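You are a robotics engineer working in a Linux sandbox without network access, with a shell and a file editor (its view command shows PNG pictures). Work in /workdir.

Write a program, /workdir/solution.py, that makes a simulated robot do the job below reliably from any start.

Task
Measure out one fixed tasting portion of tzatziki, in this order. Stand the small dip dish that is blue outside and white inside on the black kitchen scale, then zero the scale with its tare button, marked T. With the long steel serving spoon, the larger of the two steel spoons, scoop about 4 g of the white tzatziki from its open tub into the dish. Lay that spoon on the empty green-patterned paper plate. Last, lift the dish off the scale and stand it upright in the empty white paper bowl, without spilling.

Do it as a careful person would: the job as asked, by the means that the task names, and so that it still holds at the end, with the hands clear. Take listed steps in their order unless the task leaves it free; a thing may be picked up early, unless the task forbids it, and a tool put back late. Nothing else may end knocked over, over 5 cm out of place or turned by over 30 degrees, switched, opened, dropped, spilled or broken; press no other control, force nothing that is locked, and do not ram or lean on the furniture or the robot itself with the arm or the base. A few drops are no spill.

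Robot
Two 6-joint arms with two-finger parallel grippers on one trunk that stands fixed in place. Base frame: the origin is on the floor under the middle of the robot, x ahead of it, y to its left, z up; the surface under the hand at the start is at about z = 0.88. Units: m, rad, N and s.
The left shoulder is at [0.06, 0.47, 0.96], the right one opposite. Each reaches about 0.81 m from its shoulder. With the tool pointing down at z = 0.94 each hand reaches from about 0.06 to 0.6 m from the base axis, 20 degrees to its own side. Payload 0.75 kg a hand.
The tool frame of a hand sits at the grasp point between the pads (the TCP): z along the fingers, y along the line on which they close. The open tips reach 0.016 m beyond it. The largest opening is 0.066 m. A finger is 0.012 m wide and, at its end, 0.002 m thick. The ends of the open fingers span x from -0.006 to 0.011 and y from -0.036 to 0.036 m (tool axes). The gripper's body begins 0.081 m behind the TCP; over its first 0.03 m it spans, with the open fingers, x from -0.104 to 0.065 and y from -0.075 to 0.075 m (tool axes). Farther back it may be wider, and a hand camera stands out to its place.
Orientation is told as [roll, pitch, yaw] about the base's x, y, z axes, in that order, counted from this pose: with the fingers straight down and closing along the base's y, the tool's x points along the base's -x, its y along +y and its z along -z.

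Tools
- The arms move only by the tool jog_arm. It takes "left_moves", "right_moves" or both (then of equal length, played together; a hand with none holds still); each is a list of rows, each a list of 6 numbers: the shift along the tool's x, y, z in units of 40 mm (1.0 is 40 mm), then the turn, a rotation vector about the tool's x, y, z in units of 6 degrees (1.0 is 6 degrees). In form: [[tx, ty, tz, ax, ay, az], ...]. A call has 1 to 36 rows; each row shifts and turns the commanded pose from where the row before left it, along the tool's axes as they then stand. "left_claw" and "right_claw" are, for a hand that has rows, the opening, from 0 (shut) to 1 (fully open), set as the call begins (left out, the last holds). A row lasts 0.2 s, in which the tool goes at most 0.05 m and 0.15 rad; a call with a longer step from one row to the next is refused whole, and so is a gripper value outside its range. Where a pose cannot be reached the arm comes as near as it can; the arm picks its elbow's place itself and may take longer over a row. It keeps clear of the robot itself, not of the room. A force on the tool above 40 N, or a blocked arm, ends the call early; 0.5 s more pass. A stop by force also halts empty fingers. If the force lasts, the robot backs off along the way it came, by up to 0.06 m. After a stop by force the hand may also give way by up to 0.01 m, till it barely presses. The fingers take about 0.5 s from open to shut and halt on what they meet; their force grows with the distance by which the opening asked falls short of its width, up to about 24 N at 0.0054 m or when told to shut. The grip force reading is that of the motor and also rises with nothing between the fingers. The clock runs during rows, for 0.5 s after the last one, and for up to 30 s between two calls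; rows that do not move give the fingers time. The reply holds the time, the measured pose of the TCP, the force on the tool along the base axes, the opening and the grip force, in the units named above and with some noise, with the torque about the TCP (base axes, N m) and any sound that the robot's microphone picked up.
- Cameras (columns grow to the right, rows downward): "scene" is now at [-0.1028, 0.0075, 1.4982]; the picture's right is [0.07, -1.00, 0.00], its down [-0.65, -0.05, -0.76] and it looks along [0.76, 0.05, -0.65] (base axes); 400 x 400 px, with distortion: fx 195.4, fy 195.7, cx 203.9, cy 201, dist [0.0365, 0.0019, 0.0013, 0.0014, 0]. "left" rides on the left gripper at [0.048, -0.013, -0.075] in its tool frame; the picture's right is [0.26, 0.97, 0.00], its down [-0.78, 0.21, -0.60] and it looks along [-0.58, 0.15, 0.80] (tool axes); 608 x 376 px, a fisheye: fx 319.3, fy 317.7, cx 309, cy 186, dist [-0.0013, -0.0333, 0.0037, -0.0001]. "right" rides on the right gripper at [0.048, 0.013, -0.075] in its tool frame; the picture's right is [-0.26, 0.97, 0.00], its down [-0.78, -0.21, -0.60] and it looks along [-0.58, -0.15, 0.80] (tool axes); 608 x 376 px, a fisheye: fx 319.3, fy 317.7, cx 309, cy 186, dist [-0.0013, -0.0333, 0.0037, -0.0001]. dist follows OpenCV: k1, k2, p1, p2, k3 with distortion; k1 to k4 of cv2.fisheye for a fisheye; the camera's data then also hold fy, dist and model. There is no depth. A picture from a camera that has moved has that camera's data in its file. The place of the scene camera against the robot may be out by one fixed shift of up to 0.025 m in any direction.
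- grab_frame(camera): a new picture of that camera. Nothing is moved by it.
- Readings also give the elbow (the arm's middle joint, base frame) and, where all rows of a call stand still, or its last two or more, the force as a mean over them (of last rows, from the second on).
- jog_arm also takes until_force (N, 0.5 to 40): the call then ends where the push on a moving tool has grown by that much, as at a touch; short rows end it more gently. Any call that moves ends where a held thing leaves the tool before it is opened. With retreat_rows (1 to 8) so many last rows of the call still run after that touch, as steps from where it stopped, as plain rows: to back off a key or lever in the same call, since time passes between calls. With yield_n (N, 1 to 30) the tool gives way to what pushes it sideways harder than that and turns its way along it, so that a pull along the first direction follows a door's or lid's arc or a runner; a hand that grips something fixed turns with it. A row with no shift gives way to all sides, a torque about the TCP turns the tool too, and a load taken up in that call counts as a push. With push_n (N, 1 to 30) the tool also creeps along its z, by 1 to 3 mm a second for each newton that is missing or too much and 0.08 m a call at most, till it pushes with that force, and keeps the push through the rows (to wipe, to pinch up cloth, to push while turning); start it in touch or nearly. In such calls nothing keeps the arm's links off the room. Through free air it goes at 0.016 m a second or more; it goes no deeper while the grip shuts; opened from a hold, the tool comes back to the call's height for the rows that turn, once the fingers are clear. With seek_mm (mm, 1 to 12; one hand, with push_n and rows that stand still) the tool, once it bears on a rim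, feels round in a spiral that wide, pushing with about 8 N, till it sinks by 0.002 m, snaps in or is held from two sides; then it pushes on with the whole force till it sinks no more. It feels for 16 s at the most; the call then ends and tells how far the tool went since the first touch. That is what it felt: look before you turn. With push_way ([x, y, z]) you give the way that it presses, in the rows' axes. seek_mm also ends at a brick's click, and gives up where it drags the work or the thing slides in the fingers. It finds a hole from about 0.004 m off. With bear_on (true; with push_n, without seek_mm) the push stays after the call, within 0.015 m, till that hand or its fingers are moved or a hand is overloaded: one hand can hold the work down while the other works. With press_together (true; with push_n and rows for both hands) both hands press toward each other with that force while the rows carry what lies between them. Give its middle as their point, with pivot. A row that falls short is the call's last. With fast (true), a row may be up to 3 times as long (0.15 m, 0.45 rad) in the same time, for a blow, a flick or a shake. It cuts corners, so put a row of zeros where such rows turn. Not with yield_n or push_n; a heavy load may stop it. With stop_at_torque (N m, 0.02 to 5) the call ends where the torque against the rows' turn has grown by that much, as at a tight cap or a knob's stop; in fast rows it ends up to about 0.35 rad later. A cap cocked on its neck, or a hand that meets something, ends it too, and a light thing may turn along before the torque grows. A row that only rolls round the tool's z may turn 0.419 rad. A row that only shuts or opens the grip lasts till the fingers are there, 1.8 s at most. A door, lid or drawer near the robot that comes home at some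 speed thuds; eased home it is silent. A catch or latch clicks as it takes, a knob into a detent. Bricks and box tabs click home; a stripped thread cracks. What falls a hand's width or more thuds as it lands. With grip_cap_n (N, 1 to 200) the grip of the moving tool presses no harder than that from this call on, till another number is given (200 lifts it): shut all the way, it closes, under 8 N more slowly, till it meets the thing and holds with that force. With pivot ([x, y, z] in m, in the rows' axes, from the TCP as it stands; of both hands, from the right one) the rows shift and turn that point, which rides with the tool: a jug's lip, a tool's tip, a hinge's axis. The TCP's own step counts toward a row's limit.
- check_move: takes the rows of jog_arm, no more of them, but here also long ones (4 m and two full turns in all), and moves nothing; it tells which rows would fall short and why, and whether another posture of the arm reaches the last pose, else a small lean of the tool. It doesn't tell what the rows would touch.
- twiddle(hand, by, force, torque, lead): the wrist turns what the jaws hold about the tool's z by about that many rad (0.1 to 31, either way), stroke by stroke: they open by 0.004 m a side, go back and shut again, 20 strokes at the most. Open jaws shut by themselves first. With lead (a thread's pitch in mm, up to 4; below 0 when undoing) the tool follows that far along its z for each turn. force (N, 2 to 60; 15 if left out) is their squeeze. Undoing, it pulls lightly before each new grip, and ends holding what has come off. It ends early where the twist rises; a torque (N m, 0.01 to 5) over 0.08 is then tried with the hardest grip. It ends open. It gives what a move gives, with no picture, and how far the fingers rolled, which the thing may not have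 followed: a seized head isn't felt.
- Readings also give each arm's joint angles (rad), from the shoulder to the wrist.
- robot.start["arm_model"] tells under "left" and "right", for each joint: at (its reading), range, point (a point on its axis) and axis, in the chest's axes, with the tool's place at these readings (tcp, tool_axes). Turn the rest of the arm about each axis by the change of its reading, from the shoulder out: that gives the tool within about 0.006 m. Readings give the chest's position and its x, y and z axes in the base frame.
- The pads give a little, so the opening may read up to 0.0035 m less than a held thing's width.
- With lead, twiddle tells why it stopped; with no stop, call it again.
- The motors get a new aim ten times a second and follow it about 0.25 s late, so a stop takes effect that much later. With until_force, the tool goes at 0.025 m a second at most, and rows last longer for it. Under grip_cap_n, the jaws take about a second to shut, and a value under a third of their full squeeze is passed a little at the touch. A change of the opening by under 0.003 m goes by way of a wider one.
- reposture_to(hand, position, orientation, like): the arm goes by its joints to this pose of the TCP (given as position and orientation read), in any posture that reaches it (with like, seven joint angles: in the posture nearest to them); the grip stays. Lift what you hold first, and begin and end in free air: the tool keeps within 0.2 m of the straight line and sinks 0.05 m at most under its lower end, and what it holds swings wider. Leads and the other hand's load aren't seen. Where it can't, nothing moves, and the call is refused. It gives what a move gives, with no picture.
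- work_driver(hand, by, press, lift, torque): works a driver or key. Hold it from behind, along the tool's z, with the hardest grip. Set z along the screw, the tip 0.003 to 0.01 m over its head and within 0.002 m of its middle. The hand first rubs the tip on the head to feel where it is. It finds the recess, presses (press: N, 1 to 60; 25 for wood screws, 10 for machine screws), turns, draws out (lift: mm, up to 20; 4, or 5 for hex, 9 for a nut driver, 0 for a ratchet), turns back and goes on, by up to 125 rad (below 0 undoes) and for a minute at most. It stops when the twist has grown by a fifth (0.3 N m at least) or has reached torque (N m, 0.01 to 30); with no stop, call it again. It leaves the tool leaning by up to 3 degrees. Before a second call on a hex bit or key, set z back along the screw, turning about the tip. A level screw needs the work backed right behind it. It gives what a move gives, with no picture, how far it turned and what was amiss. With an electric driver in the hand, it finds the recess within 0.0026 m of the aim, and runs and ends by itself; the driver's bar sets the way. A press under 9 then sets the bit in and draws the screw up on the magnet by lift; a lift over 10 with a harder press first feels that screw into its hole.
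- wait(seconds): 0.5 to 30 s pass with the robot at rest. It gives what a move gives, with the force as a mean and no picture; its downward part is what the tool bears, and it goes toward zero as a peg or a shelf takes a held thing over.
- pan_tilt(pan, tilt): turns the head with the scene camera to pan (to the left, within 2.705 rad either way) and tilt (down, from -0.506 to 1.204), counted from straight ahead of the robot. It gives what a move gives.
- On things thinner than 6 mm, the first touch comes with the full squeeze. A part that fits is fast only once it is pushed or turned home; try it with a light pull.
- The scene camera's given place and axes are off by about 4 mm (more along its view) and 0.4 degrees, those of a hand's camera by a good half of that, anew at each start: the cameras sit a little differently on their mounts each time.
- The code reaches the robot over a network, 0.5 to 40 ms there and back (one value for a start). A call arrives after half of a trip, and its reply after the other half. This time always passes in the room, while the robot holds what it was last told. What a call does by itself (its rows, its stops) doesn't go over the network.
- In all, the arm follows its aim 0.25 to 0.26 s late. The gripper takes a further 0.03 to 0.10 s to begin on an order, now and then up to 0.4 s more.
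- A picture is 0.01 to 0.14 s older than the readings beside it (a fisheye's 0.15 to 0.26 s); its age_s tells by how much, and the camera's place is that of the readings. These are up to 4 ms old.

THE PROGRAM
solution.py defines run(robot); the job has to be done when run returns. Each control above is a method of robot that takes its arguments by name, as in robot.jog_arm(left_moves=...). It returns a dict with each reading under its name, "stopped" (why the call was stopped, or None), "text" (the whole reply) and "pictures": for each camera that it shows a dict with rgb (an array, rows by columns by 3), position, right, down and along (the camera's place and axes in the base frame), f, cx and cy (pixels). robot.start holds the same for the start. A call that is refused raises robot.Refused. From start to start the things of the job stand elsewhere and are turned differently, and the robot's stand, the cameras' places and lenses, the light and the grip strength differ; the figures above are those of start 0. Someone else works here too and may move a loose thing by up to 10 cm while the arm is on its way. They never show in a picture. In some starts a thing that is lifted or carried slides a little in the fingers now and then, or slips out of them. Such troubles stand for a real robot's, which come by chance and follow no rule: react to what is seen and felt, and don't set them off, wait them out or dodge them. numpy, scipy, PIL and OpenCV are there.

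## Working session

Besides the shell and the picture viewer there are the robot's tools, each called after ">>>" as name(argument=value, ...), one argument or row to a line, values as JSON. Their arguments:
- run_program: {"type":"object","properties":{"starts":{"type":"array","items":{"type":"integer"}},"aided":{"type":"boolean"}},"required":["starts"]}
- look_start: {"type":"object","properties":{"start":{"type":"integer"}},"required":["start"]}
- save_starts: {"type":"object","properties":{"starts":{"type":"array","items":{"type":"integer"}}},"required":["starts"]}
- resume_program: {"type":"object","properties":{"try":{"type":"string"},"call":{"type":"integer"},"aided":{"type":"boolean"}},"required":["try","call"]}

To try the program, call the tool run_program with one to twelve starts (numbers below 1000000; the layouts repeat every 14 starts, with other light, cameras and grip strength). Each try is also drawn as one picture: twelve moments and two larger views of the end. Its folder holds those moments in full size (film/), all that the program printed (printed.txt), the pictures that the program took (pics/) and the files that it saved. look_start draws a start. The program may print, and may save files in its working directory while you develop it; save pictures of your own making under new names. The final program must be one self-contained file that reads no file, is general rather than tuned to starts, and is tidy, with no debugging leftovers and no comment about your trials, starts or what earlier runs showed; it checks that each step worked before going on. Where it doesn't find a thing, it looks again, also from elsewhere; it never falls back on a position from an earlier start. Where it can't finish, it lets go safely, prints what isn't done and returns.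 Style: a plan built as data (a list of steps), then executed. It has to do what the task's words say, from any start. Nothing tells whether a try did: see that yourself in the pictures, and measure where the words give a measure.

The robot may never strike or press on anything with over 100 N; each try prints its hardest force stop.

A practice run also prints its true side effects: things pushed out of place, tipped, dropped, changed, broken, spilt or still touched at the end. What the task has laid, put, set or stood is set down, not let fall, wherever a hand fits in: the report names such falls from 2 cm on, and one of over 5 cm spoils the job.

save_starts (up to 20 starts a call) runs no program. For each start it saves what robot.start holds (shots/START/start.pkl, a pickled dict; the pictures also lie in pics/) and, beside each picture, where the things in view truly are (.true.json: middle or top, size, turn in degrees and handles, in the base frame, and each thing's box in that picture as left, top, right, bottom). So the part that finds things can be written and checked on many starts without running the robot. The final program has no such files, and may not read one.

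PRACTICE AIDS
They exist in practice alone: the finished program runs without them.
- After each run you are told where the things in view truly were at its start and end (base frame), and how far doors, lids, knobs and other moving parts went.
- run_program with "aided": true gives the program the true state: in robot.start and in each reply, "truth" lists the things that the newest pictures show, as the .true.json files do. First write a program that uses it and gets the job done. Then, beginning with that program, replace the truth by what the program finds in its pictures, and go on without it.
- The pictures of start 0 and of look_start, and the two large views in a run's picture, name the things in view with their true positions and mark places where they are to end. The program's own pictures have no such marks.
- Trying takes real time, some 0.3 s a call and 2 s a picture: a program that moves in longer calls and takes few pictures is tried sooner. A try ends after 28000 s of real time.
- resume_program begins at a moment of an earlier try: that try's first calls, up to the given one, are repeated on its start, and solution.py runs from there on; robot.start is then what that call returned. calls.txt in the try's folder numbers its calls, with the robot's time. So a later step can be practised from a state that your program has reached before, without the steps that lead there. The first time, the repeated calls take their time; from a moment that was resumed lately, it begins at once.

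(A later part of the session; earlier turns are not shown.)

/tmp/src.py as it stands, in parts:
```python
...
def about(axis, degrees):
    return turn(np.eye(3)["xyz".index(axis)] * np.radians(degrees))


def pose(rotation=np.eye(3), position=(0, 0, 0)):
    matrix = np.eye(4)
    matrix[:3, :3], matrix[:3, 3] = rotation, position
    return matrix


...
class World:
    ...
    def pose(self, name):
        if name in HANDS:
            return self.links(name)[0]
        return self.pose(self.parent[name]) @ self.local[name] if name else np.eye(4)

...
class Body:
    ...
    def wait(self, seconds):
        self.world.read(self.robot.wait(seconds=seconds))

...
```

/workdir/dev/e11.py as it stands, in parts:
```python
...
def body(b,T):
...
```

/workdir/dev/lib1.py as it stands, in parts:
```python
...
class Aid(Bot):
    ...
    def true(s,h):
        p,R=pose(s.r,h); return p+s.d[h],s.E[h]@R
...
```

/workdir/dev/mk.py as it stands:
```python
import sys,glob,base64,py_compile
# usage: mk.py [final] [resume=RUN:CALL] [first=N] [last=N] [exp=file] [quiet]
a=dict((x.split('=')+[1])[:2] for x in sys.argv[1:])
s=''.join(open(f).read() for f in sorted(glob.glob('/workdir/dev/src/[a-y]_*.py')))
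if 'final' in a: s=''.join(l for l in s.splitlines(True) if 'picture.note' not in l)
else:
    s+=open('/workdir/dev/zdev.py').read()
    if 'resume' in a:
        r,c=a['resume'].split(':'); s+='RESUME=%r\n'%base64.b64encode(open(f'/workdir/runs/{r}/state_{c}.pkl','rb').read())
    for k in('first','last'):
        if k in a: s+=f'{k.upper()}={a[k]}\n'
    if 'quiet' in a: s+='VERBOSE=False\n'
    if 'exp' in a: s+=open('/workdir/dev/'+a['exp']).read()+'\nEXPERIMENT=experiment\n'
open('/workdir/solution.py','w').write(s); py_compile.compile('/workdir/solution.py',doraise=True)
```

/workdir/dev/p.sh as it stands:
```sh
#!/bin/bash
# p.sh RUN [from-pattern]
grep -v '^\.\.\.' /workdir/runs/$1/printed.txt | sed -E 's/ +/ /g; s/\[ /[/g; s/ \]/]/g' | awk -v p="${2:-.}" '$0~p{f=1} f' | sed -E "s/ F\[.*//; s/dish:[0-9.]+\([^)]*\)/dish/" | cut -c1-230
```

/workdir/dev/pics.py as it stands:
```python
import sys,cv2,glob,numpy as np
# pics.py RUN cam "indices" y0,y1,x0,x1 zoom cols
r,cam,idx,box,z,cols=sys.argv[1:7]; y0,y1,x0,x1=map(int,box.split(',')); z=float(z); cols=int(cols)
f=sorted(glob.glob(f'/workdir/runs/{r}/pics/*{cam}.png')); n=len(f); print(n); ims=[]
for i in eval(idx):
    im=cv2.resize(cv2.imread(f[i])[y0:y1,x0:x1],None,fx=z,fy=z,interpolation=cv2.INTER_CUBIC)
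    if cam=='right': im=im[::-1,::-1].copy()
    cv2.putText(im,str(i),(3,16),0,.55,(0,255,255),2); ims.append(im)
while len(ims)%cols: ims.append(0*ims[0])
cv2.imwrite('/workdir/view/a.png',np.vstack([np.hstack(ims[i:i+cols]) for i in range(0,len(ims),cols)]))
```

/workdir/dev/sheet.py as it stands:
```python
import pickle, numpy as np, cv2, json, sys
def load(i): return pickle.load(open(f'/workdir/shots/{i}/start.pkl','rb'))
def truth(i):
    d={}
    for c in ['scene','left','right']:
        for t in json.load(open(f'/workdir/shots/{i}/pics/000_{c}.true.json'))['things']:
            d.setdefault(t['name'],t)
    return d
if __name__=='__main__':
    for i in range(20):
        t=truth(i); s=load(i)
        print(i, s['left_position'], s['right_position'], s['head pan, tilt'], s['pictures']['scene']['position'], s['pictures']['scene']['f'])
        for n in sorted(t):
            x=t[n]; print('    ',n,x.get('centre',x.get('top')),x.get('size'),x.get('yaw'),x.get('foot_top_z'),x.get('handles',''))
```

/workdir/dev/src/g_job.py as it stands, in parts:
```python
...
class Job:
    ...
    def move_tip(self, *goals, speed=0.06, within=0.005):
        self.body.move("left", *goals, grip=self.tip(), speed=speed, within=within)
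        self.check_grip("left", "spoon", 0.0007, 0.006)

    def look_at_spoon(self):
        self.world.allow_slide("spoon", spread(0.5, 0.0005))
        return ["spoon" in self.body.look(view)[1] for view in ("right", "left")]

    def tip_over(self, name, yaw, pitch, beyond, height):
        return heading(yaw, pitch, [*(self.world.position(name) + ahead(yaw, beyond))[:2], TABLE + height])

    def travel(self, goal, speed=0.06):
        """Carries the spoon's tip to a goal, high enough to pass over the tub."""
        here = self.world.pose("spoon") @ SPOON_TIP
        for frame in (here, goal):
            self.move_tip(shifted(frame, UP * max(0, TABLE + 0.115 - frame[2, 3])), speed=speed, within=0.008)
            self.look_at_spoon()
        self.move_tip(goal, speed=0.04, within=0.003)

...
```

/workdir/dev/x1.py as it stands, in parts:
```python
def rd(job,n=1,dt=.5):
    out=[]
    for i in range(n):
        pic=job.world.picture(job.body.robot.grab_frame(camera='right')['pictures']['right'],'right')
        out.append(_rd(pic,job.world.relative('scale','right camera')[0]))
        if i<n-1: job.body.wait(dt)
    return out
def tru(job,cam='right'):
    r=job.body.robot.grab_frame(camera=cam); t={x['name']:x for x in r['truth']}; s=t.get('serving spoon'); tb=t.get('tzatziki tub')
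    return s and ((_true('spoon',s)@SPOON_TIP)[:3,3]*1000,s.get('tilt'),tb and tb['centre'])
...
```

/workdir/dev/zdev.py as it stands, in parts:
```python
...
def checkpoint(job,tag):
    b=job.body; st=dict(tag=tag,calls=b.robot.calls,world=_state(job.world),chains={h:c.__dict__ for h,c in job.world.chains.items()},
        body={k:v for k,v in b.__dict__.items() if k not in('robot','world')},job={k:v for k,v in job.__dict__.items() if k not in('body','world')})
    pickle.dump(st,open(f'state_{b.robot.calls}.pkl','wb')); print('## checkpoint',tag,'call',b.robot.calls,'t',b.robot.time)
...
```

View /workdir/view/a.png

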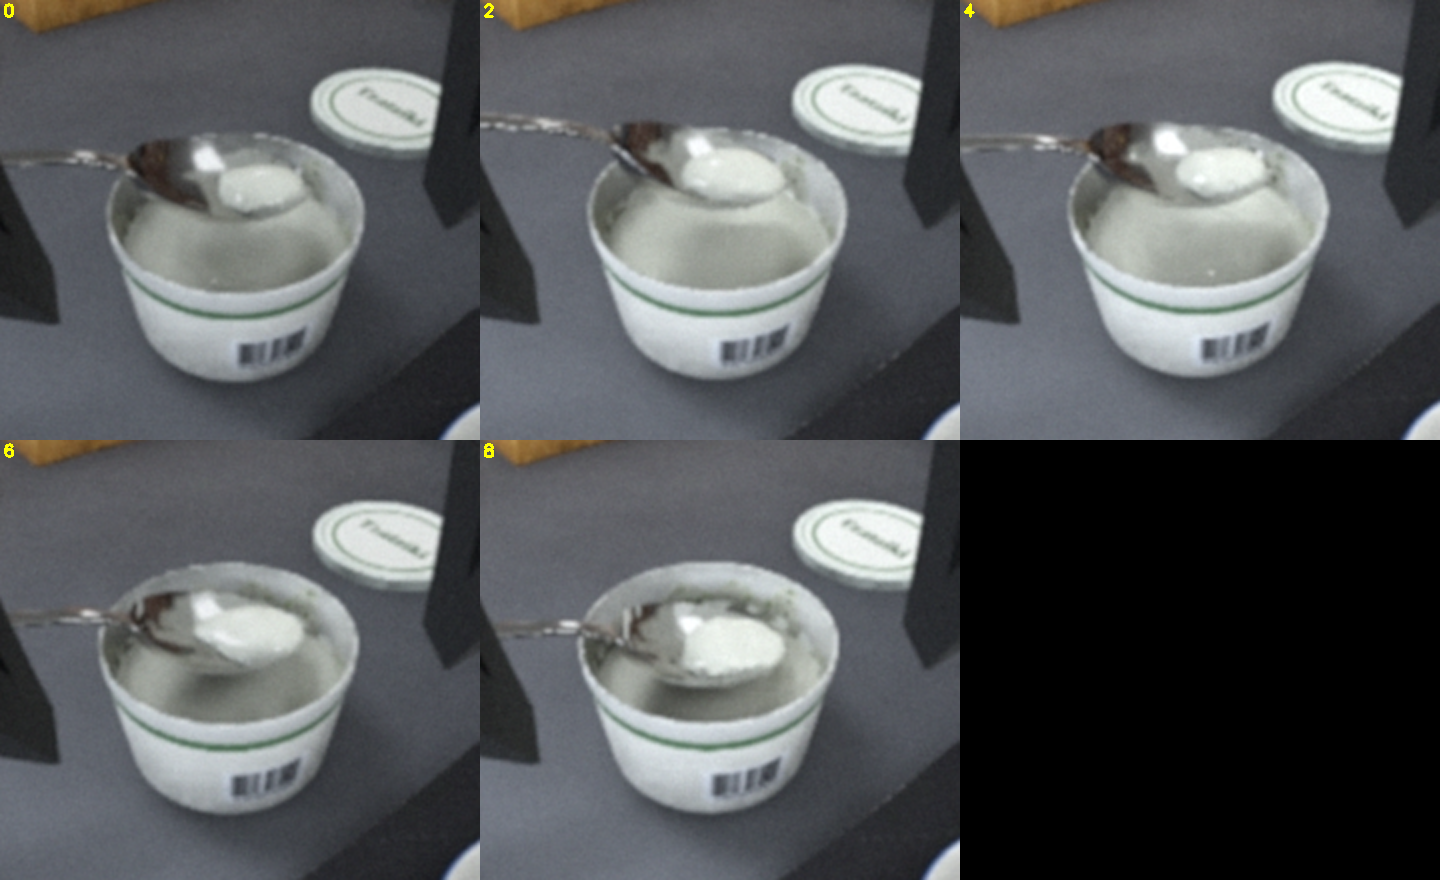

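```bash
cd /workdir/dev; for r in 029 030 031 032; do echo == $r; sed -n '/^def experiment/,$p' ../runs/${r}_start1/solution.py | cut -c1-220;  ./p.sh ${r}_start1 | grep -E 'SNAP|Trouble' | cut -c1-150; done
```

```text
== 029
def experiment(job):
    T=lambda p,z,x=.034: job.tip_over("tub", -15, p, x, z)
    job.watch(job.world.position('tub',(0,0,.05)),np.array([-.13,-.17,.19])); job.look_at_spoon(); checkpoint(job,'watch')
    def snap(tag): print('SNAP',tag,job.body.robot.time,tru(job))
    for name,dwell,stop in [('A',17,1),('B',17,0),('C',1,1)]:
        job.move_tip(T(26,.06),speed=.03,within=.004); job.look_at_spoon()
        job.move_tip(T(26,.032),speed=.02,within=.01); job.body.wait(dwell); snap(name+' down')
        if stop:
            job.move_tip(T(20,.052),speed=.02,within=.02); snap('out'); job.body.wait(1); snap('out+1')
        else: snap('down'); snap('down')
        job.move_tip(T(18,.06),T(18,.09),speed=.025,within=.02); snap('up'); job.body.wait(3); snap('up+3')
        job.move_tip(T(55,.07,.01),speed=.04,within=.02); job.body.wait(8); snap('dumped'); job.move_tip(T(26,.08),within=.02)

EXPERIMENT=experiment
SNAP A down 108.6 (array([526.9, 11.9, 912.6]), 25, [0.496, 0.02, 0.914])
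SNAP out 111.2 (array([525. , 6.7, 931.6]), 20, [0.496, 0.02, 0.914])
SNAP out+1 112.7 (array([525. , 6.7, 930.6]), 20, [0.496, 0.02, 0.914])
SNAP up 115.5 (array([522.8, 9.5, 967.]), 18, [0.496, 0.02, 0.914])
SNAP up+3 119.1 (array([522.8, 8.5, 968.]), 18, [0.496, 0.02, 0.914])
SNAP dumped 133.8 (array([507.7, 16.3, 960.3]), 53, [0.496, 0.02, 0.914])
SNAP B down 159.2 (array([530.1, 11.1, 907.4]), 26, [0.496, 0.02, 0.914])
SNAP down 159.2 (array([530.1, 11.1, 907.4]), 26, [0.496, 0.02, 0.914])
SNAP down 159.2 (array([530.1, 11.1, 907.4]), 26, [0.496, 0.02, 0.914])
SNAP up 163.5 (array([524.8, 9.5, 964.]), 18, [0.496, 0.02, 0.914])
SNAP up+3 167.0 (array([524.8, 8.5, 966.]), 18, [0.496, 0.02, 0.914])
SNAP dumped 181.8 (array([507.8, 7.4, 961.3]), 53, [0.496, 0.02, 0.914])
SNAP C down 191.0 (array([525.1, 9.1, 913.4]), 26, [0.496, 0.02, 0.914])
SNAP out 193.6 (array([528.2, 15. , 933.6]), 20, [0.496, 0.02, 0.914])
SNAP out+1 195.2 (array([528.2, 14. , 932.6]), 20, [0.496, 0.02, 0.914])
SNAP up 197.9 (array([522.8, 8.5, 966.]), 18, [0.496, 0.02, 0.914])
SNAP up+3 201.5 (array([522.8, 8.5, 967.]), 18, [0.496, 0.02, 0.914])
SNAP dumped 216.2 (array([502.6, 11.4, 958.8]), 54, [0.496, 0.02, 0.914])
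== 030
def experiment(job):
    def T(p,z,x=.034,yaw=-15,roll=0): return job.tip_over("tub", yaw, p, x, z)@pose(about('x',roll))
    def snap(tag): print('SNAP',tag,job.body.robot.time,tru(job))
    M=lambda *g,s=.025,w=.02: job.move_tip(*g,speed=s,within=w)
    def done(n,**k):
        snap(n); M(T(55,.07,.01),s=.05); job.body.wait(6); M(T(26,.08),s=.05)
    M(T(26,.07,yaw=-45),w=.004); M(T(26,.033,yaw=-45)); job.body.wait(2); M(T(20,.055,yaw=-45)); done('yaw')
    M(T(26,.06),w=.004); M(T(26,.033)); job.body.wait(2); M(T(20,.075),s=.15); done('fast')
    M(T(26,.06),w=.004); M(T(26,.033)); job.body.wait(2); M(T(20,.055),s=.004); done('slow')
    M(T(36,.06,.012),w=.004); M(T(36,.028,.012),T(30,.027,.03),T(22,.036,.042),T(16,.058,.044)); done('sweep')
    M(T(26,.06,roll=15),w=.004); M(T(26,.033,roll=15)); job.body.wait(2); M(T(20,.055)); done('roll')
    M(T(26,.06),w=.004); M(T(26,.033),s=.003); job.body.wait(2); M(T(20,.055)); done('slowdown')
    M(T(26,.06),w=.004); M(T(26,.033),s=.15); M(T(20,.055)); done('fastdown')
    M(T(26,.06),w=.004); M(T(26,.033),T(14,.04,.04)); job.body.wait(2); snap('rim'); M(T(14,.06,.04)); done('rim')

EXPERIMENT=experiment
 raise Trouble(f"the {hand} arm fell short")
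<run_path>.Trouble: the left arm fell short
== 031
def experiment(job):
    def T(p,z,x=.034,yaw=-15,roll=0): return job.tip_over("tub", yaw, p, x, z)@pose(about('x',roll))
    def snap(tag): print('SNAP',tag,job.body.robot.time,tru(job))
    M=lambda *g,s=.025,w=.02: job.move_tip(*g,speed=s,within=w)
    def done(n,**k):
        snap(n); M(T(55,.07,.01),s=.05); job.body.wait(6); M(T(26,.08),s=.05)
    M(T(26,.06),w=.004); M(T(26,.033)); job.body.wait(2); M(T(20,.075),s=.15); done('fast')
    M(T(26,.06),w=.004); M(T(26,.033)); job.body.wait(2); M(T(20,.055),s=.004); done('slow')
    M(T(36,.06,.012),w=.004); M(T(36,.028,.012),T(30,.027,.03),T(22,.036,.042),T(16,.058,.044)); done('sweep')
    M(T(26,.06,roll=15),w=.004); M(T(26,.033,roll=15)); job.body.wait(2); M(T(20,.055)); done('roll')
    M(T(26,.06),w=.004); M(T(26,.033),s=.003); job.body.wait(2); M(T(20,.055)); done('slowdown')
    M(T(26,.06),w=.004); M(T(26,.033),s=.15); M(T(20,.055)); done('fastdown')
    M(T(26,.06),w=.004); M(T(26,.033),T(14,.04,.04)); job.body.wait(2); snap('rim'); M(T(14,.06,.04)); done('rim')
    M(T(26,.07,yaw=-33),w=.004); M(T(26,.033,yaw=-33)); job.body.wait(2); M(T(20,.055,yaw=-33)); done('yaw')

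EXPERIMENT=experiment
SNAP fast 93.9 (array([524.6, 10.8, 955.6]), 20, [0.496, 0.02, 0.914])
SNAP slow 125.9 (array([528.2, 16. , 934.6]), 20, [0.496, 0.02, 0.914])
SNAP sweep 152.6 (array([539. , 10.2, 946.8]), 15, [0.496, 0.02, 0.914])
SNAP roll 182.1 (array([525.2, 11. , 933.6]), 20, [0.496, 0.02, 0.914])
SNAP slowdown 215.2 (array([528.3, 15.3, 935.6]), 20, [0.496, 0.02, 0.914])
SNAP fastdown 236.1 (array([528.9, 15.2, 935.8]), 19, [0.496, 0.02, 0.914])
SNAP rim 261.0 (array([536.3, 13.4, 927.7]), 12, [0.496, 0.02, 0.914])
SNAP rim 262.5 (array([531.5, 12.6, 932.1]), 14, [0.496, 0.02, 0.914])
 raise Trouble(f"the {hand} arm stopped: {reply['stopped']}")
<run_path>.Trouble: the left arm stopped: stopped in row 18 (left hand): the held thing left the tool; the commanded pose is now the measured one
== 032
def experiment(job):
    def T(p,z,x=.034,yaw=-15,roll=0): return job.tip_over("tub", yaw, p, x, z)@pose(about('x',roll))
    M=lambda *g,s=.025,w=.02: job.move_tip(*g,speed=s,within=w)
    for name,p,z,s in [('A',28,.028,.04),('B',28,.028,.06),('C',28,.028,.1),('D',28,.028,.15),('E',24,.034,.06),('F',24,.034,.1)]:
        M(T(p,.06),w=.004); job.look_at_spoon(); M(T(p,z),w=.006); job.body.wait(1); t=tru(job)
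        M(T(18,.058),s=s); job.body.wait(1); M(T(16,.09)); job.body.wait(3)
        print('RES',name,p,z,s,t,dump(job),inhand(job))

EXPERIMENT=experiment
```

```bash
cd /workdir/dev; ./p.sh 032_start1 | grep -E 'RES|Trouble' | cut -c1-200; head -3 ../runs/032_start1/calls.txt; ls ../runs/032_start1/pics | grep right.png | wc -l;  python3 pics.py 031_start1 right "range(0,n)" 40,260,190,430 1.6 4
```

```text
RES A 28 0.028 0.04 (array([527.8, 11.4, 910.3]), 27, [0.496, 0.02, 0.914]) [0] ('true', array([1.8, -0. , -1.2]), 'est', array([-1.5, 3. , 1.2]), 'w', 0.0015)
RES B 28 0.028 0.06 (array([528.8, 13.4, 909.3]), 27, [0.496, 0.02, 0.914]) [0] ('true', array([1.1, -1.7, -1.7]), 'est', array([-3.2, 2.4, 1.6]), 'w', 0.0015)
RES C 28 0.028 0.1 (array([528.2, 11.4, 910.3]), 27, [0.496, 0.02, 0.914]) [0] ('true', array([0.3, 0.2, -3.3]), 'est', array([-4.2, 3.5, 1.6]), 'w', 0.0015)
RES D 28 0.028 0.15 (array([526.2, 13.4, 915.3]), 27, [0.496, 0.02, 0.914]) [0] ('true', array([-6.1, 1.9, -2.4]), 'est', array([-6.9, 2.6, 1.3]), 'w', 0.0015)
RES E 24 0.034 0.06 (array([525.3, 11.8, 915.8]), 24, [0.496, 0.02, 0.914]) [0] ('true', array([-5.9, -1.7, -2.5]), 'est', array([-7.8, 2.8, 1.7]), 'w', 0.0015)
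RES F 24 0.034 0.1 (array([525.3, 11.8, 913.8]), 24, [0.496, 0.02, 0.914]) [0] ('true', array([-4.6, -0.3, -2.6]), 'est', array([-9.1, 2.8, 2.8]), 'w', 0.0015)
1 3.4 s jog_arm
2 6.5 s jog_arm
3 6.5 s grab_frame
54
8
```

View /workdir/view/a.png

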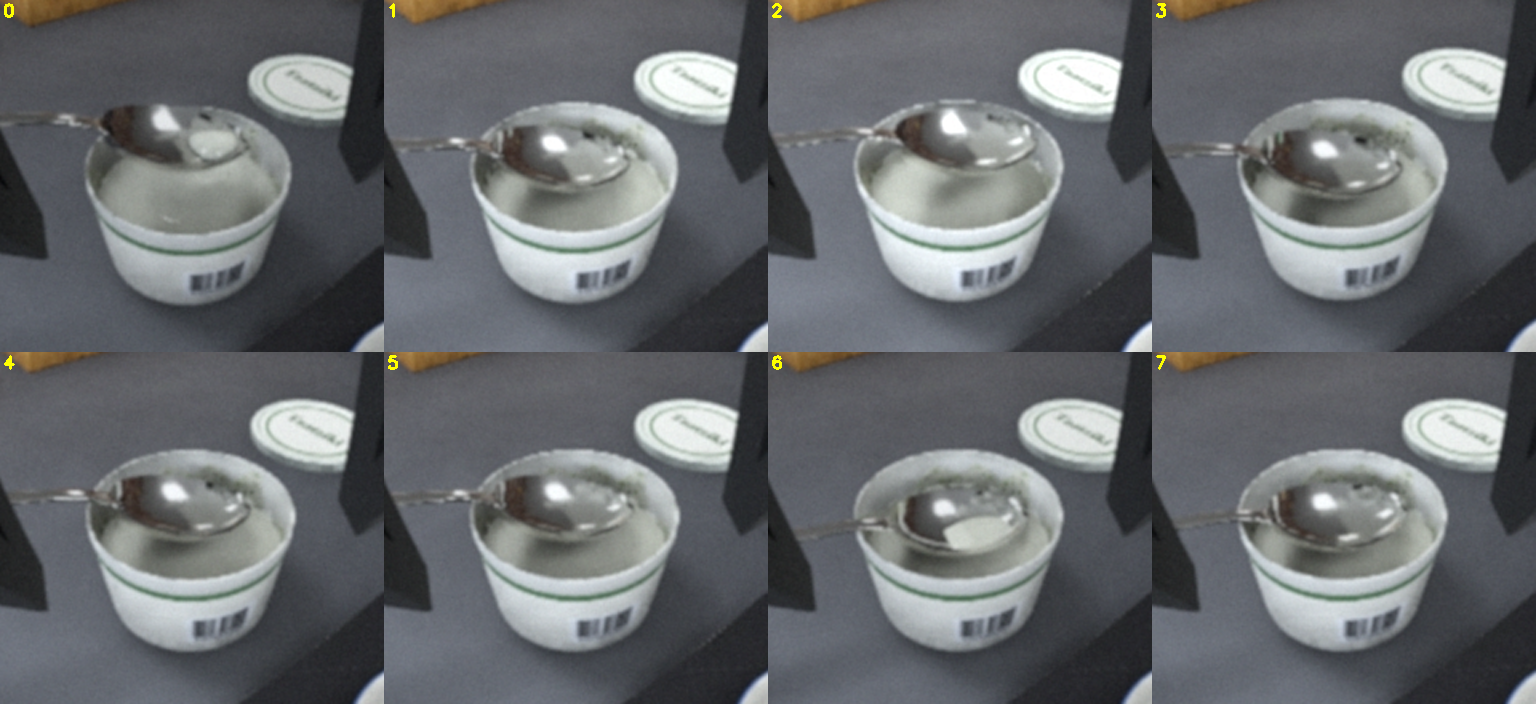

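```bash
cd /workdir/dev; python3 - <<'E'
import cv2,glob,numpy as np
f=sorted(glob.glob('/workdir/runs/032_start1/pics/*right.png'))
ims=[]
for i,p in enumerate(f[:18]):
    im=cv2.imread(p)[::-1,::-1]; im=cv2.resize(im,None,fx=.6,fy=.6,interpolation=cv2.INTER_AREA); cv2.putText(im,p[-13:-10],(3,16),0,.55,(0,255,255),2); ims.append(im)
ims+= [0*ims[0]]*2
cv2.imwrite('/workdir/view/b.png',np.vstack([np.hstack(ims[i:i+4]) for i in range(0,20,4)]))
E
```

```text
(no output)
```

View /workdir/view/b.png

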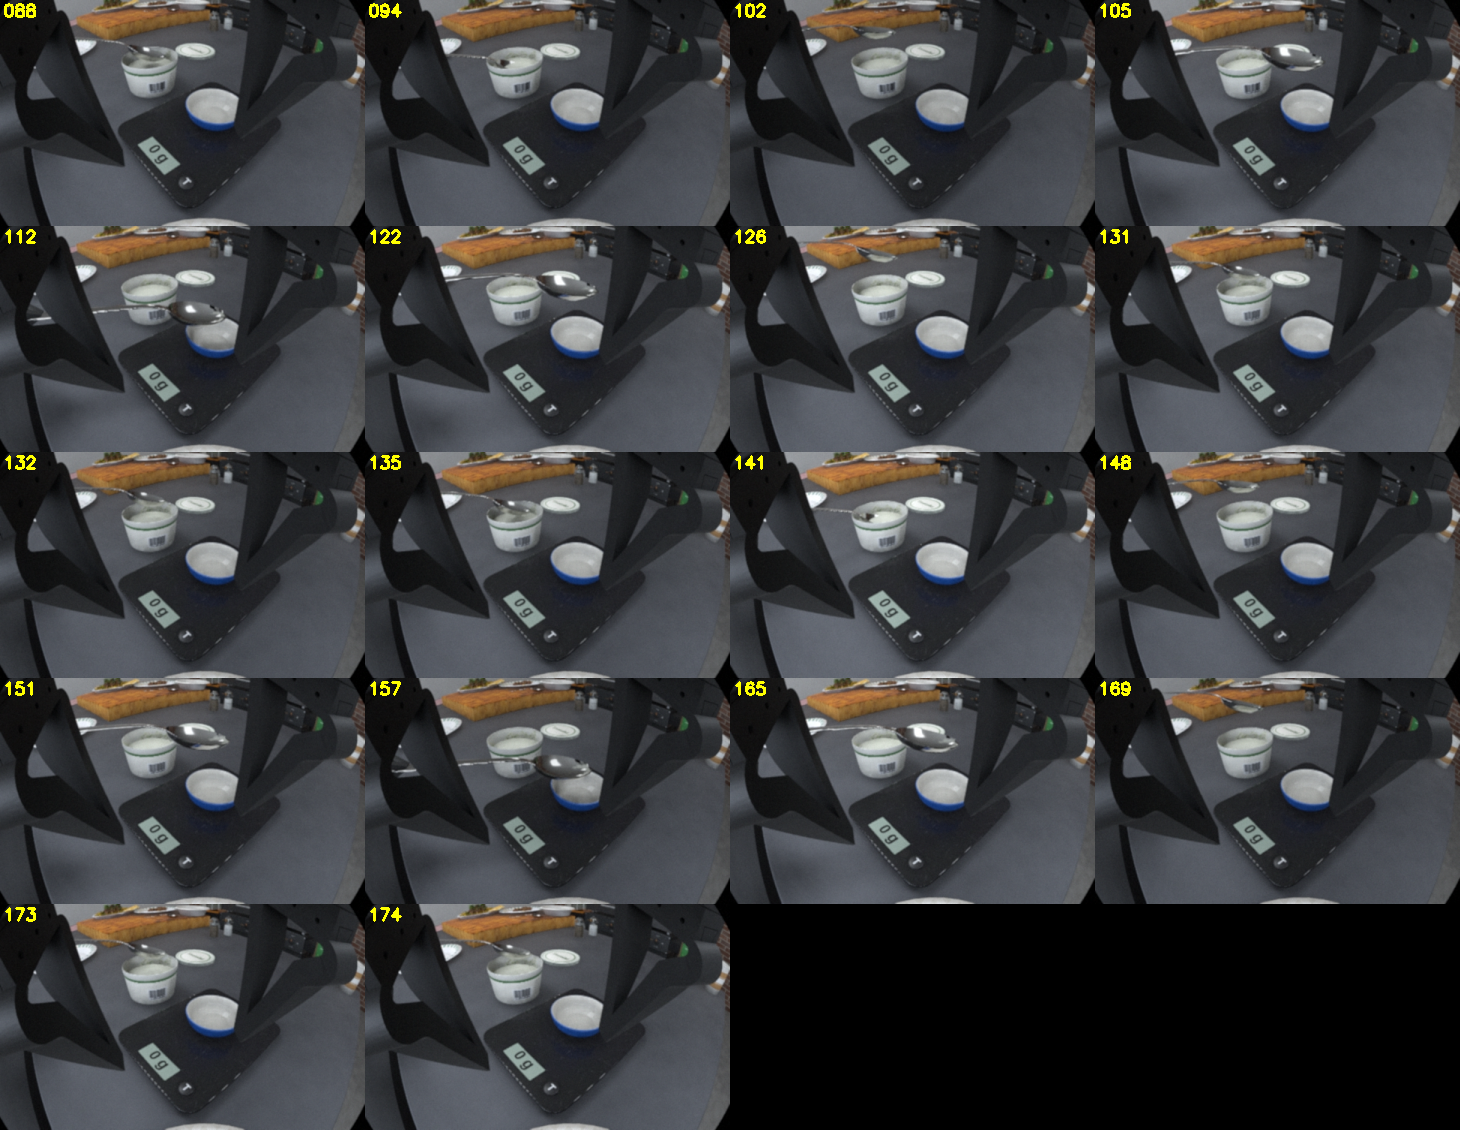

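```bash
cd /workdir/dev; cat >> xl.py <<'E'
def T(job,p,z,x=.034,yaw=-15,roll=0): return job.tip_over("tub", yaw, p, x, z)@pose(about('x',roll))
def D(job,p,z,x=.012,yaw=-20): return job.tip_over("dish", yaw, p, x, z)
def scoop(job,p=26,z=.031,s=.15,p2=20):
    job.move_tip(T(job,p,.07),within=.004,speed=.05); job.look_at_spoon(); job.move_tip(T(job,p,z),speed=.025,within=.006); job.body.wait(1.5); t=tru(job)
    job.move_tip(T(job,p2,.075),speed=s,within=.03); job.move_tip(T(job,15,.08),speed=.03,within=.03); job.body.wait(4); return t
E
cat xl.py > x1.py; cat >> x1.py <<'E'
def experiment(job):
    print('SCOOP',scoop(job))
    job.travel(D(job,15,.075)); print('over',rd(job,2)); checkpoint(job,'over')
    for p in range(20,52,2):
        job.move_tip(D(job,p,.066),speed=.03,within=.02); print('P',p,round(job.body.robot.time),rd(job,4))
    job.move_tip(D(job,15,.078),speed=.06,within=.02); print('back',rd(job,4))
    job.travel(T(job,15,.09)); print('away',rd(job,3))
E
python3 mk.py resume=026_start1:68 exp=x1.py quiet
```

```text
(no output)
```

>>> resume_program(
  try="026_start1",
  call=68,
  aided=true,
)

```text
start 1: the program ran to its end; ended at 177 s after 135 calls; force stops 0; side effects: serving spoon is still touched; something was spilt; picture: runs/035_start1/film.png
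truly, at the start (base frame, m): dip dish middle [0.302, -0.028, 0.895], turned 179.0 degrees; kitchen scale pan top [0.498, -0.15, 0.898], turned -90.0 degrees; kitchen scale tare button middle [0.394, -0.205, 0.899], slid to -0.0 (shut 0.0, open 0.002); serving spoon middle [0.315, 0.133, 0.89], turned 0.0 degrees; tzatziki tub middle [0.496, 0.02, 0.914], turned 97.0 degrees; paper plate middle [0.371, 0.425, 0.891], turned -17.0 degrees; paper bowl middle [0.31, -0.29, 0.901], turned -90.0 degrees; kitchen scale middle [0.48, -0.15, 0.889], turned -90.0 degrees
truly, at the end (base frame, m): dip dish middle [0.497, -0.15, 0.913], turned 179.0 degrees; kitchen scale pan top [0.498, -0.15, 0.898], turned -90.0 degrees; kitchen scale tare button middle [0.394, -0.205, 0.899], slid to -0.0 (shut 0.0, open 0.002); serving spoon middle [0.413, -0.123, 1.039], turned -19.0 degrees; tzatziki tub middle [0.496, 0.02, 0.914], turned 97.0 degrees; paper plate middle [0.371, 0.425, 0.891], turned -17.0 degrees; paper bowl middle [0.312, -0.32, 0.901], turned -89.0 degrees; kitchen scale middle [0.48, -0.15, 0.889], turned -90.0 degrees
truly, parts that move: kitchen scale tare button slides from 0 (shut) to 2 (open) mm: -0 at the start, -0 to -0 on the way, -0 at the end
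in=within)
    ~~~~~~~~~~~~~~^^^^^^^^^^^^^^^^^^^^^^^^^^^^^^^^^^^^^^^^^^^^^^^^^^^^^^^^^^^^^
  File "solution.py", line 1197, in move
    c=self.robot.calls; _move(self,hand,*goals,grip=grip,**k); m=twist_between(goals[-1],self.world.pose(hand)@grip); r=self.robot.last
                        ~~~~~^^^^^^^^^^^^^^^^^^^^^^^^^^^^^^^^
  File "solution.py", line 767, in move
    self.glide(hand, goals, grip, speed)
    ~~~~~~~~~~^^^^^^^^^^^^^^^^^^^^^^^^^^
  File "solution.py", line 756, in glide
    raise Trouble(f"the {hand} arm can't reach there")
<run_path>.Trouble: the left arm can't reach there
.........................................................................................................................................................................................................................................................................................................................................................................................................................................................................................................................................................................................................................................................................................................................................................................................................................................................................................................................................................................................................................................................................................................................................................................................................................................................................................................................................................................................................................................................................................................................................................................................................................................................................................................................................................................................................................................................................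...................................................................................................
```

```bash
cd /workdir/dev; ./p.sh 035_start1 | grep -vE '^ L' | cut -c1-200
```

```text
SCOOP (array([526.9, 9.9, 913.6]), 25, [0.496, 0.02, 0.914])
over [0, 0]
## checkpoint over call 91 t 110.8
P 20 113 [0, 0, 0, 0]
P 22 118 [0, 0, 0, 0]
P 24 122 [0, 0, 0, 0]
P 26 127 [0, 0, 0, 0]
P 28 132 [2, 0, 0, 0]
P 30 137 [0, 0, 0, 0]
P 32 141 [2, 0, 0, 0]
P 34 146 [3, 0, 0, 0]
P 36 151 [3, 0, 0, 0]
P 38 156 [4, 0, 0, 0]
P 40 160 [0, 0, 0, 0]
P 42 165 [6, 10, 10, 10]
P 44 169 [7, 10, 10, 10]
P 46 174 [10, 10, 10, 10]
Traceback (most recent call last):
 File "solution.py", line 1235, in run
 if EXPERIMENT: return EXPERIMENT(job)
 ~~~~~~~~~~^^^^^
 File "solution.py", line 1275, in experiment
 job.move_tip(D(job,p,.066),speed=.03,within=.02); print('P',p,round(job.body.robot.time),rd(job,4))
 ~~~~~~~~~~~~^^^^^^^^^^^^^^^^^^^^^^^^^^^^^^^^^^^^
 File "solution.py", line 1046, in move_tip
 self.body.move("left", *goals, grip=self.tip(), speed=speed, within=within)
 ~~~~~~~~~~~~~~^^^^^^^^^^^^^^^^^^^^^^^^^^^^^^^^^^^^^^^^^^^^^^^^^^^^^^^^^^^^^
 File "solution.py", line 1197, in move
 c=self.robot.calls; _move(self,hand,*goals,grip=grip,**k); m=twist_between(goals[-1],self.world.pose(hand)@grip); r=self.robot.last
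 ~~~~~^^^^^^^^^^^^^^^^^^^^^^^^^^^^^^^^
 File "solution.py", line 767, in move
 self.glide(hand, goals, grip, speed)
 ~~~~~~~~~~^^^^^^^^^^^^^^^^^^^^^^^^^^
 File "solution.py", line 756, in glide
 raise Trouble(f"the {hand} arm can't reach there")
<run_path>.Trouble: the left arm can't reach there
```

```bash
cd /workdir/dev; ls ../runs/035_start1/pics | grep right.png | tr '\n' ' '; python3 pics.py 035_start1 right "[1,2,3,4,5,6,7]+list(range(14,n,4))+[n-1]" 60,330,130,470 1.1 4
```

```text
089_right.png 095_right.png 101_right.png 105_right.png 110_right.png 112_right.png 115_right.png 117_right.png 119_right.png 121_right.png 123_right.png 125_right.png 128_right.png 130_right.png 132_right.png 134_right.png 136_right.png 138_right.png 141_right.png 143_right.png 145_right.png 147_right.png 149_right.png 151_right.png 154_right.png 156_right.png 158_right.png 160_right.png 162_right.png 164_right.png 167_right.png 169_right.png 171_right.png 173_right.png 175_right.png 177_right.png 179_right.png 182_right.png 184_right.png 186_right.png 188_right.png 190_right.png 192_right.png 194_right.png 197_right.png 199_right.png 201_right.png 203_right.png 205_right.png 207_right.png 209_right.png 211_right.png 214_right.png 216_right.png 218_right.png 220_right.png 222_right.png 224_right.png 226_right.png 228_right.png 231_right.png 233_right.png 62
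```

View /workdir/view/a.png

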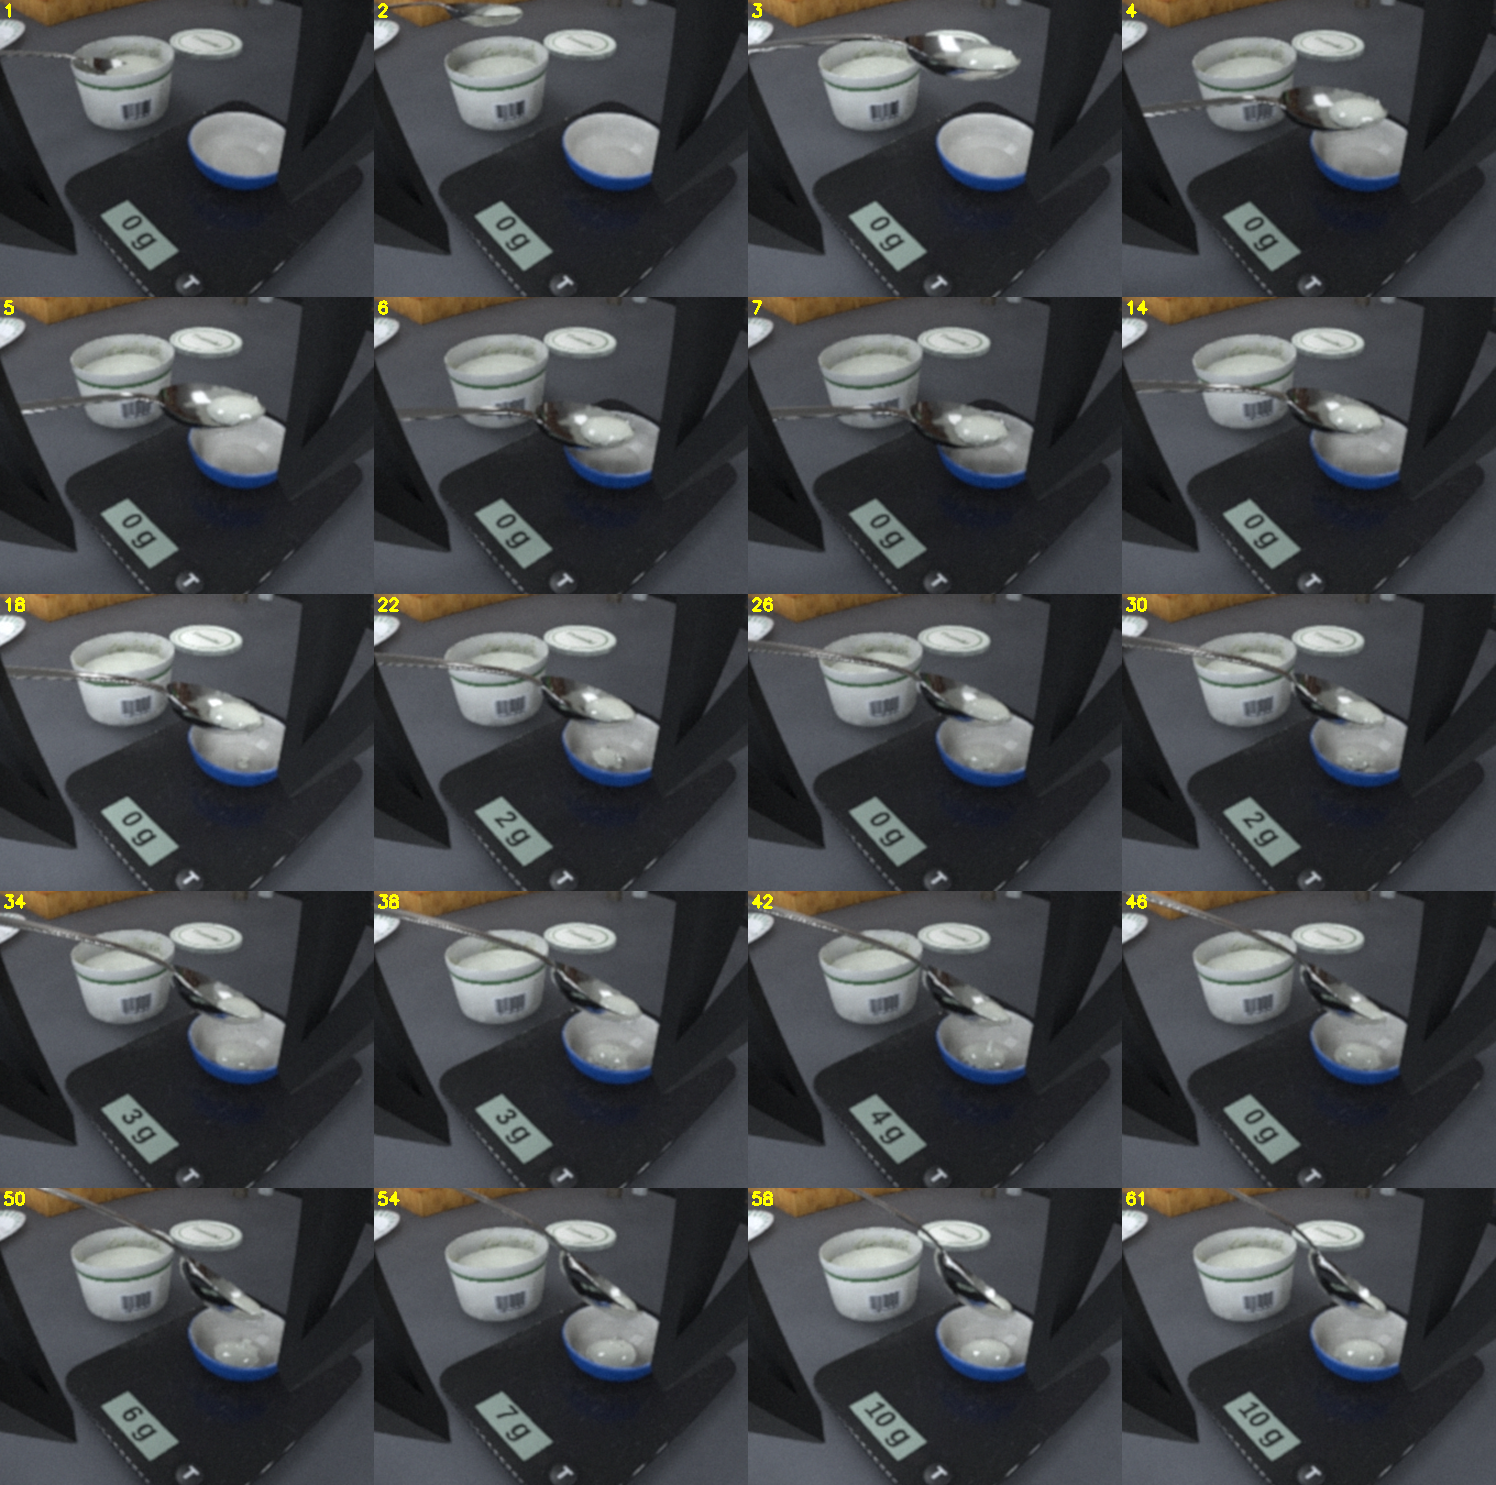

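```bash
cd /workdir/dev; cat off.py; ls ../shots/1 ../shots/1/pics; python3 - <<'E'
import json,glob
for s in range(14):
    t=json.load(open(glob.glob(f'/workdir/shots/{s}/**/*scene.true.json',recursive=True)[0]))
    t=t if isinstance(t,list) else t.get('things',t)
    print(s,' '.join(f"{x['name'].split()[-1]}({x['centre'][0]:.2f},{x['centre'][1]:.2f})" for x in t if 'centre' in x))
E
```

```text
import sys,pickle,time,glob
sys.path.insert(0,'/workdir/dev')
src=''.join(open(f).read() for f in sorted(glob.glob('/workdir/dev/src/[a-y]_*.py')))
exec(compile(src,'SRC','exec'))
open('/tmp/src.py','w').write(src)
from sheet import load,truth
from fit import sheet
np.set_printoptions(precision=2,suppress=True,linewidth=200)
NAMES={'plate':'paper plate','bowl':'paper bowl','tub':'tzatziki tub','dish':'dip dish','scale':'kitchen scale','spoon':'serving spoon'}
def true_pose(n,t):
    c=np.array(t['centre']); yaw=t['yaw']+(90 if n=='scale' else 0)
    if n=='spoon' and t.get('tilt'):
        R=about('z',yaw)@about('y',t['tilt']); return pose(R,c-R@[0,0,.0105])
    z=t['foot_top_z'][0]+.001 if 'foot_top_z' in t and n=='dish' and c[2]>.9 else TABLE
    if n=='dish': z=c[2]-.015
    return pose(about('z',yaw),[c[0],c[1],z])
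def draw(w,pic,view,found={},z=1,names=None):
    im=cv2.resize(pic.data['rgb'],None,fx=z,fy=z,interpolation=cv2.INTER_CUBIC)
    m=cv2.resize(pic.free,None,fx=z,fy=z,interpolation=cv2.INTER_NEAREST)
    im[m==0]=(im[m==0]*.8+np.array([0,0,30])).astype(np.uint8)
    for n in names or THINGS:
        if n not in w.local: continue
        f=w.relative(n,view+' camera')[0]
        for u in pic.pixels(carry(f,outline(n,f)[0])):
            if np.abs(u).max()<3000: cv2.circle(im,tuple(int(round((v+.5)*z-.5)) for v in u),1,(0,255,0) if n in found else (255,0,0),-1)
    return im
../shots/1:
pics
start.pkl

../shots/1/pics:
000_left.json
000_left.png
000_left.true.json
000_right.json
000_right.png
000_right.true.json
000_scene.json
000_scene.png
000_scene.true.json
0 dish(0.32,-0.06) button(0.44,-0.20) spoon(0.36,0.13) tub(0.54,0.03) plate(0.37,0.31) bowl(0.36,-0.29) scale(0.53,-0.15)
1 dish(0.30,-0.03) button(0.39,-0.20) spoon(0.32,0.13) tub(0.50,0.02) plate(0.37,0.42) bowl(0.31,-0.29) scale(0.48,-0.15)
2 dish(0.29,-0.06) button(0.39,-0.26) spoon(0.32,0.08) tub(0.54,0.03) plate(0.38,0.31) bowl(0.31,-0.34) scale(0.48,-0.20)
3 dish(0.27,0.04) button(0.39,-0.15) spoon(0.32,0.18) tub(0.51,0.07) plate(0.40,0.37) bowl(0.31,-0.24) scale(0.48,-0.10) lid(0.70,0.15)
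4 dish(0.27,-0.02) button(0.39,-0.20) spoon(0.32,0.13) tub(0.54,0.07) plate(0.36,0.42) bowl(0.31,-0.29) scale(0.48,-0.15)
5 dish(0.29,-0.12) button(0.39,-0.20) spoon(0.32,0.13) tub(0.55,0.07) plate(0.37,0.34) bowl(0.31,-0.29) scale(0.48,-0.15)
6 dish(0.28,-0.18) button(0.39,-0.26) spoon(0.32,0.08) tub(0.56,-0.00) plate(0.35,0.31) bowl(0.31,-0.34) scale(0.48,-0.20)
7 dish(0.28,-0.11) button(0.39,-0.26) spoon(0.32,0.08) tub(0.53,0.02) plate(0.35,0.29) bowl(0.31,-0.34) scale(0.48,-0.20)
8 dish(0.26,-0.09) button(0.39,-0.26) spoon(0.32,0.08) tub(0.48,0.00) plate(0.35,0.34) bowl(0.31,-0.34) scale(0.48,-0.20)
9 dish(0.32,-0.08) button(0.44,-0.20) spoon(0.36,0.13) tub(0.59,0.09) plate(0.39,0.37) bowl(0.36,-0.29) scale(0.53,-0.15)
10 dish(0.44,-0.07) button(0.54,-0.26) spoon(0.47,0.08) tub(0.63,0.00) plate(0.50,0.35) bowl(0.46,-0.34) scale(0.63,-0.20)
11 dish(0.28,-0.21) button(0.39,-0.30) spoon(0.32,0.03) tub(0.56,-0.08) plate(0.37,0.28) bowl(0.31,-0.39) scale(0.48,-0.25) lid(0.70,0.00)
12 dish(0.28,-0.06) button(0.39,-0.15) spoon(0.32,0.18) tub(0.53,0.14) plate(0.38,0.40) bowl(0.31,-0.24) scale(0.48,-0.10) lid(0.70,0.15)
13 dish(0.31,-0.09) button(0.39,-0.20) spoon(0.32,0.13) tub(0.52,0.03) plate(0.41,0.32) bowl(0.31,-0.29) scale(0.48,-0.15)
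```

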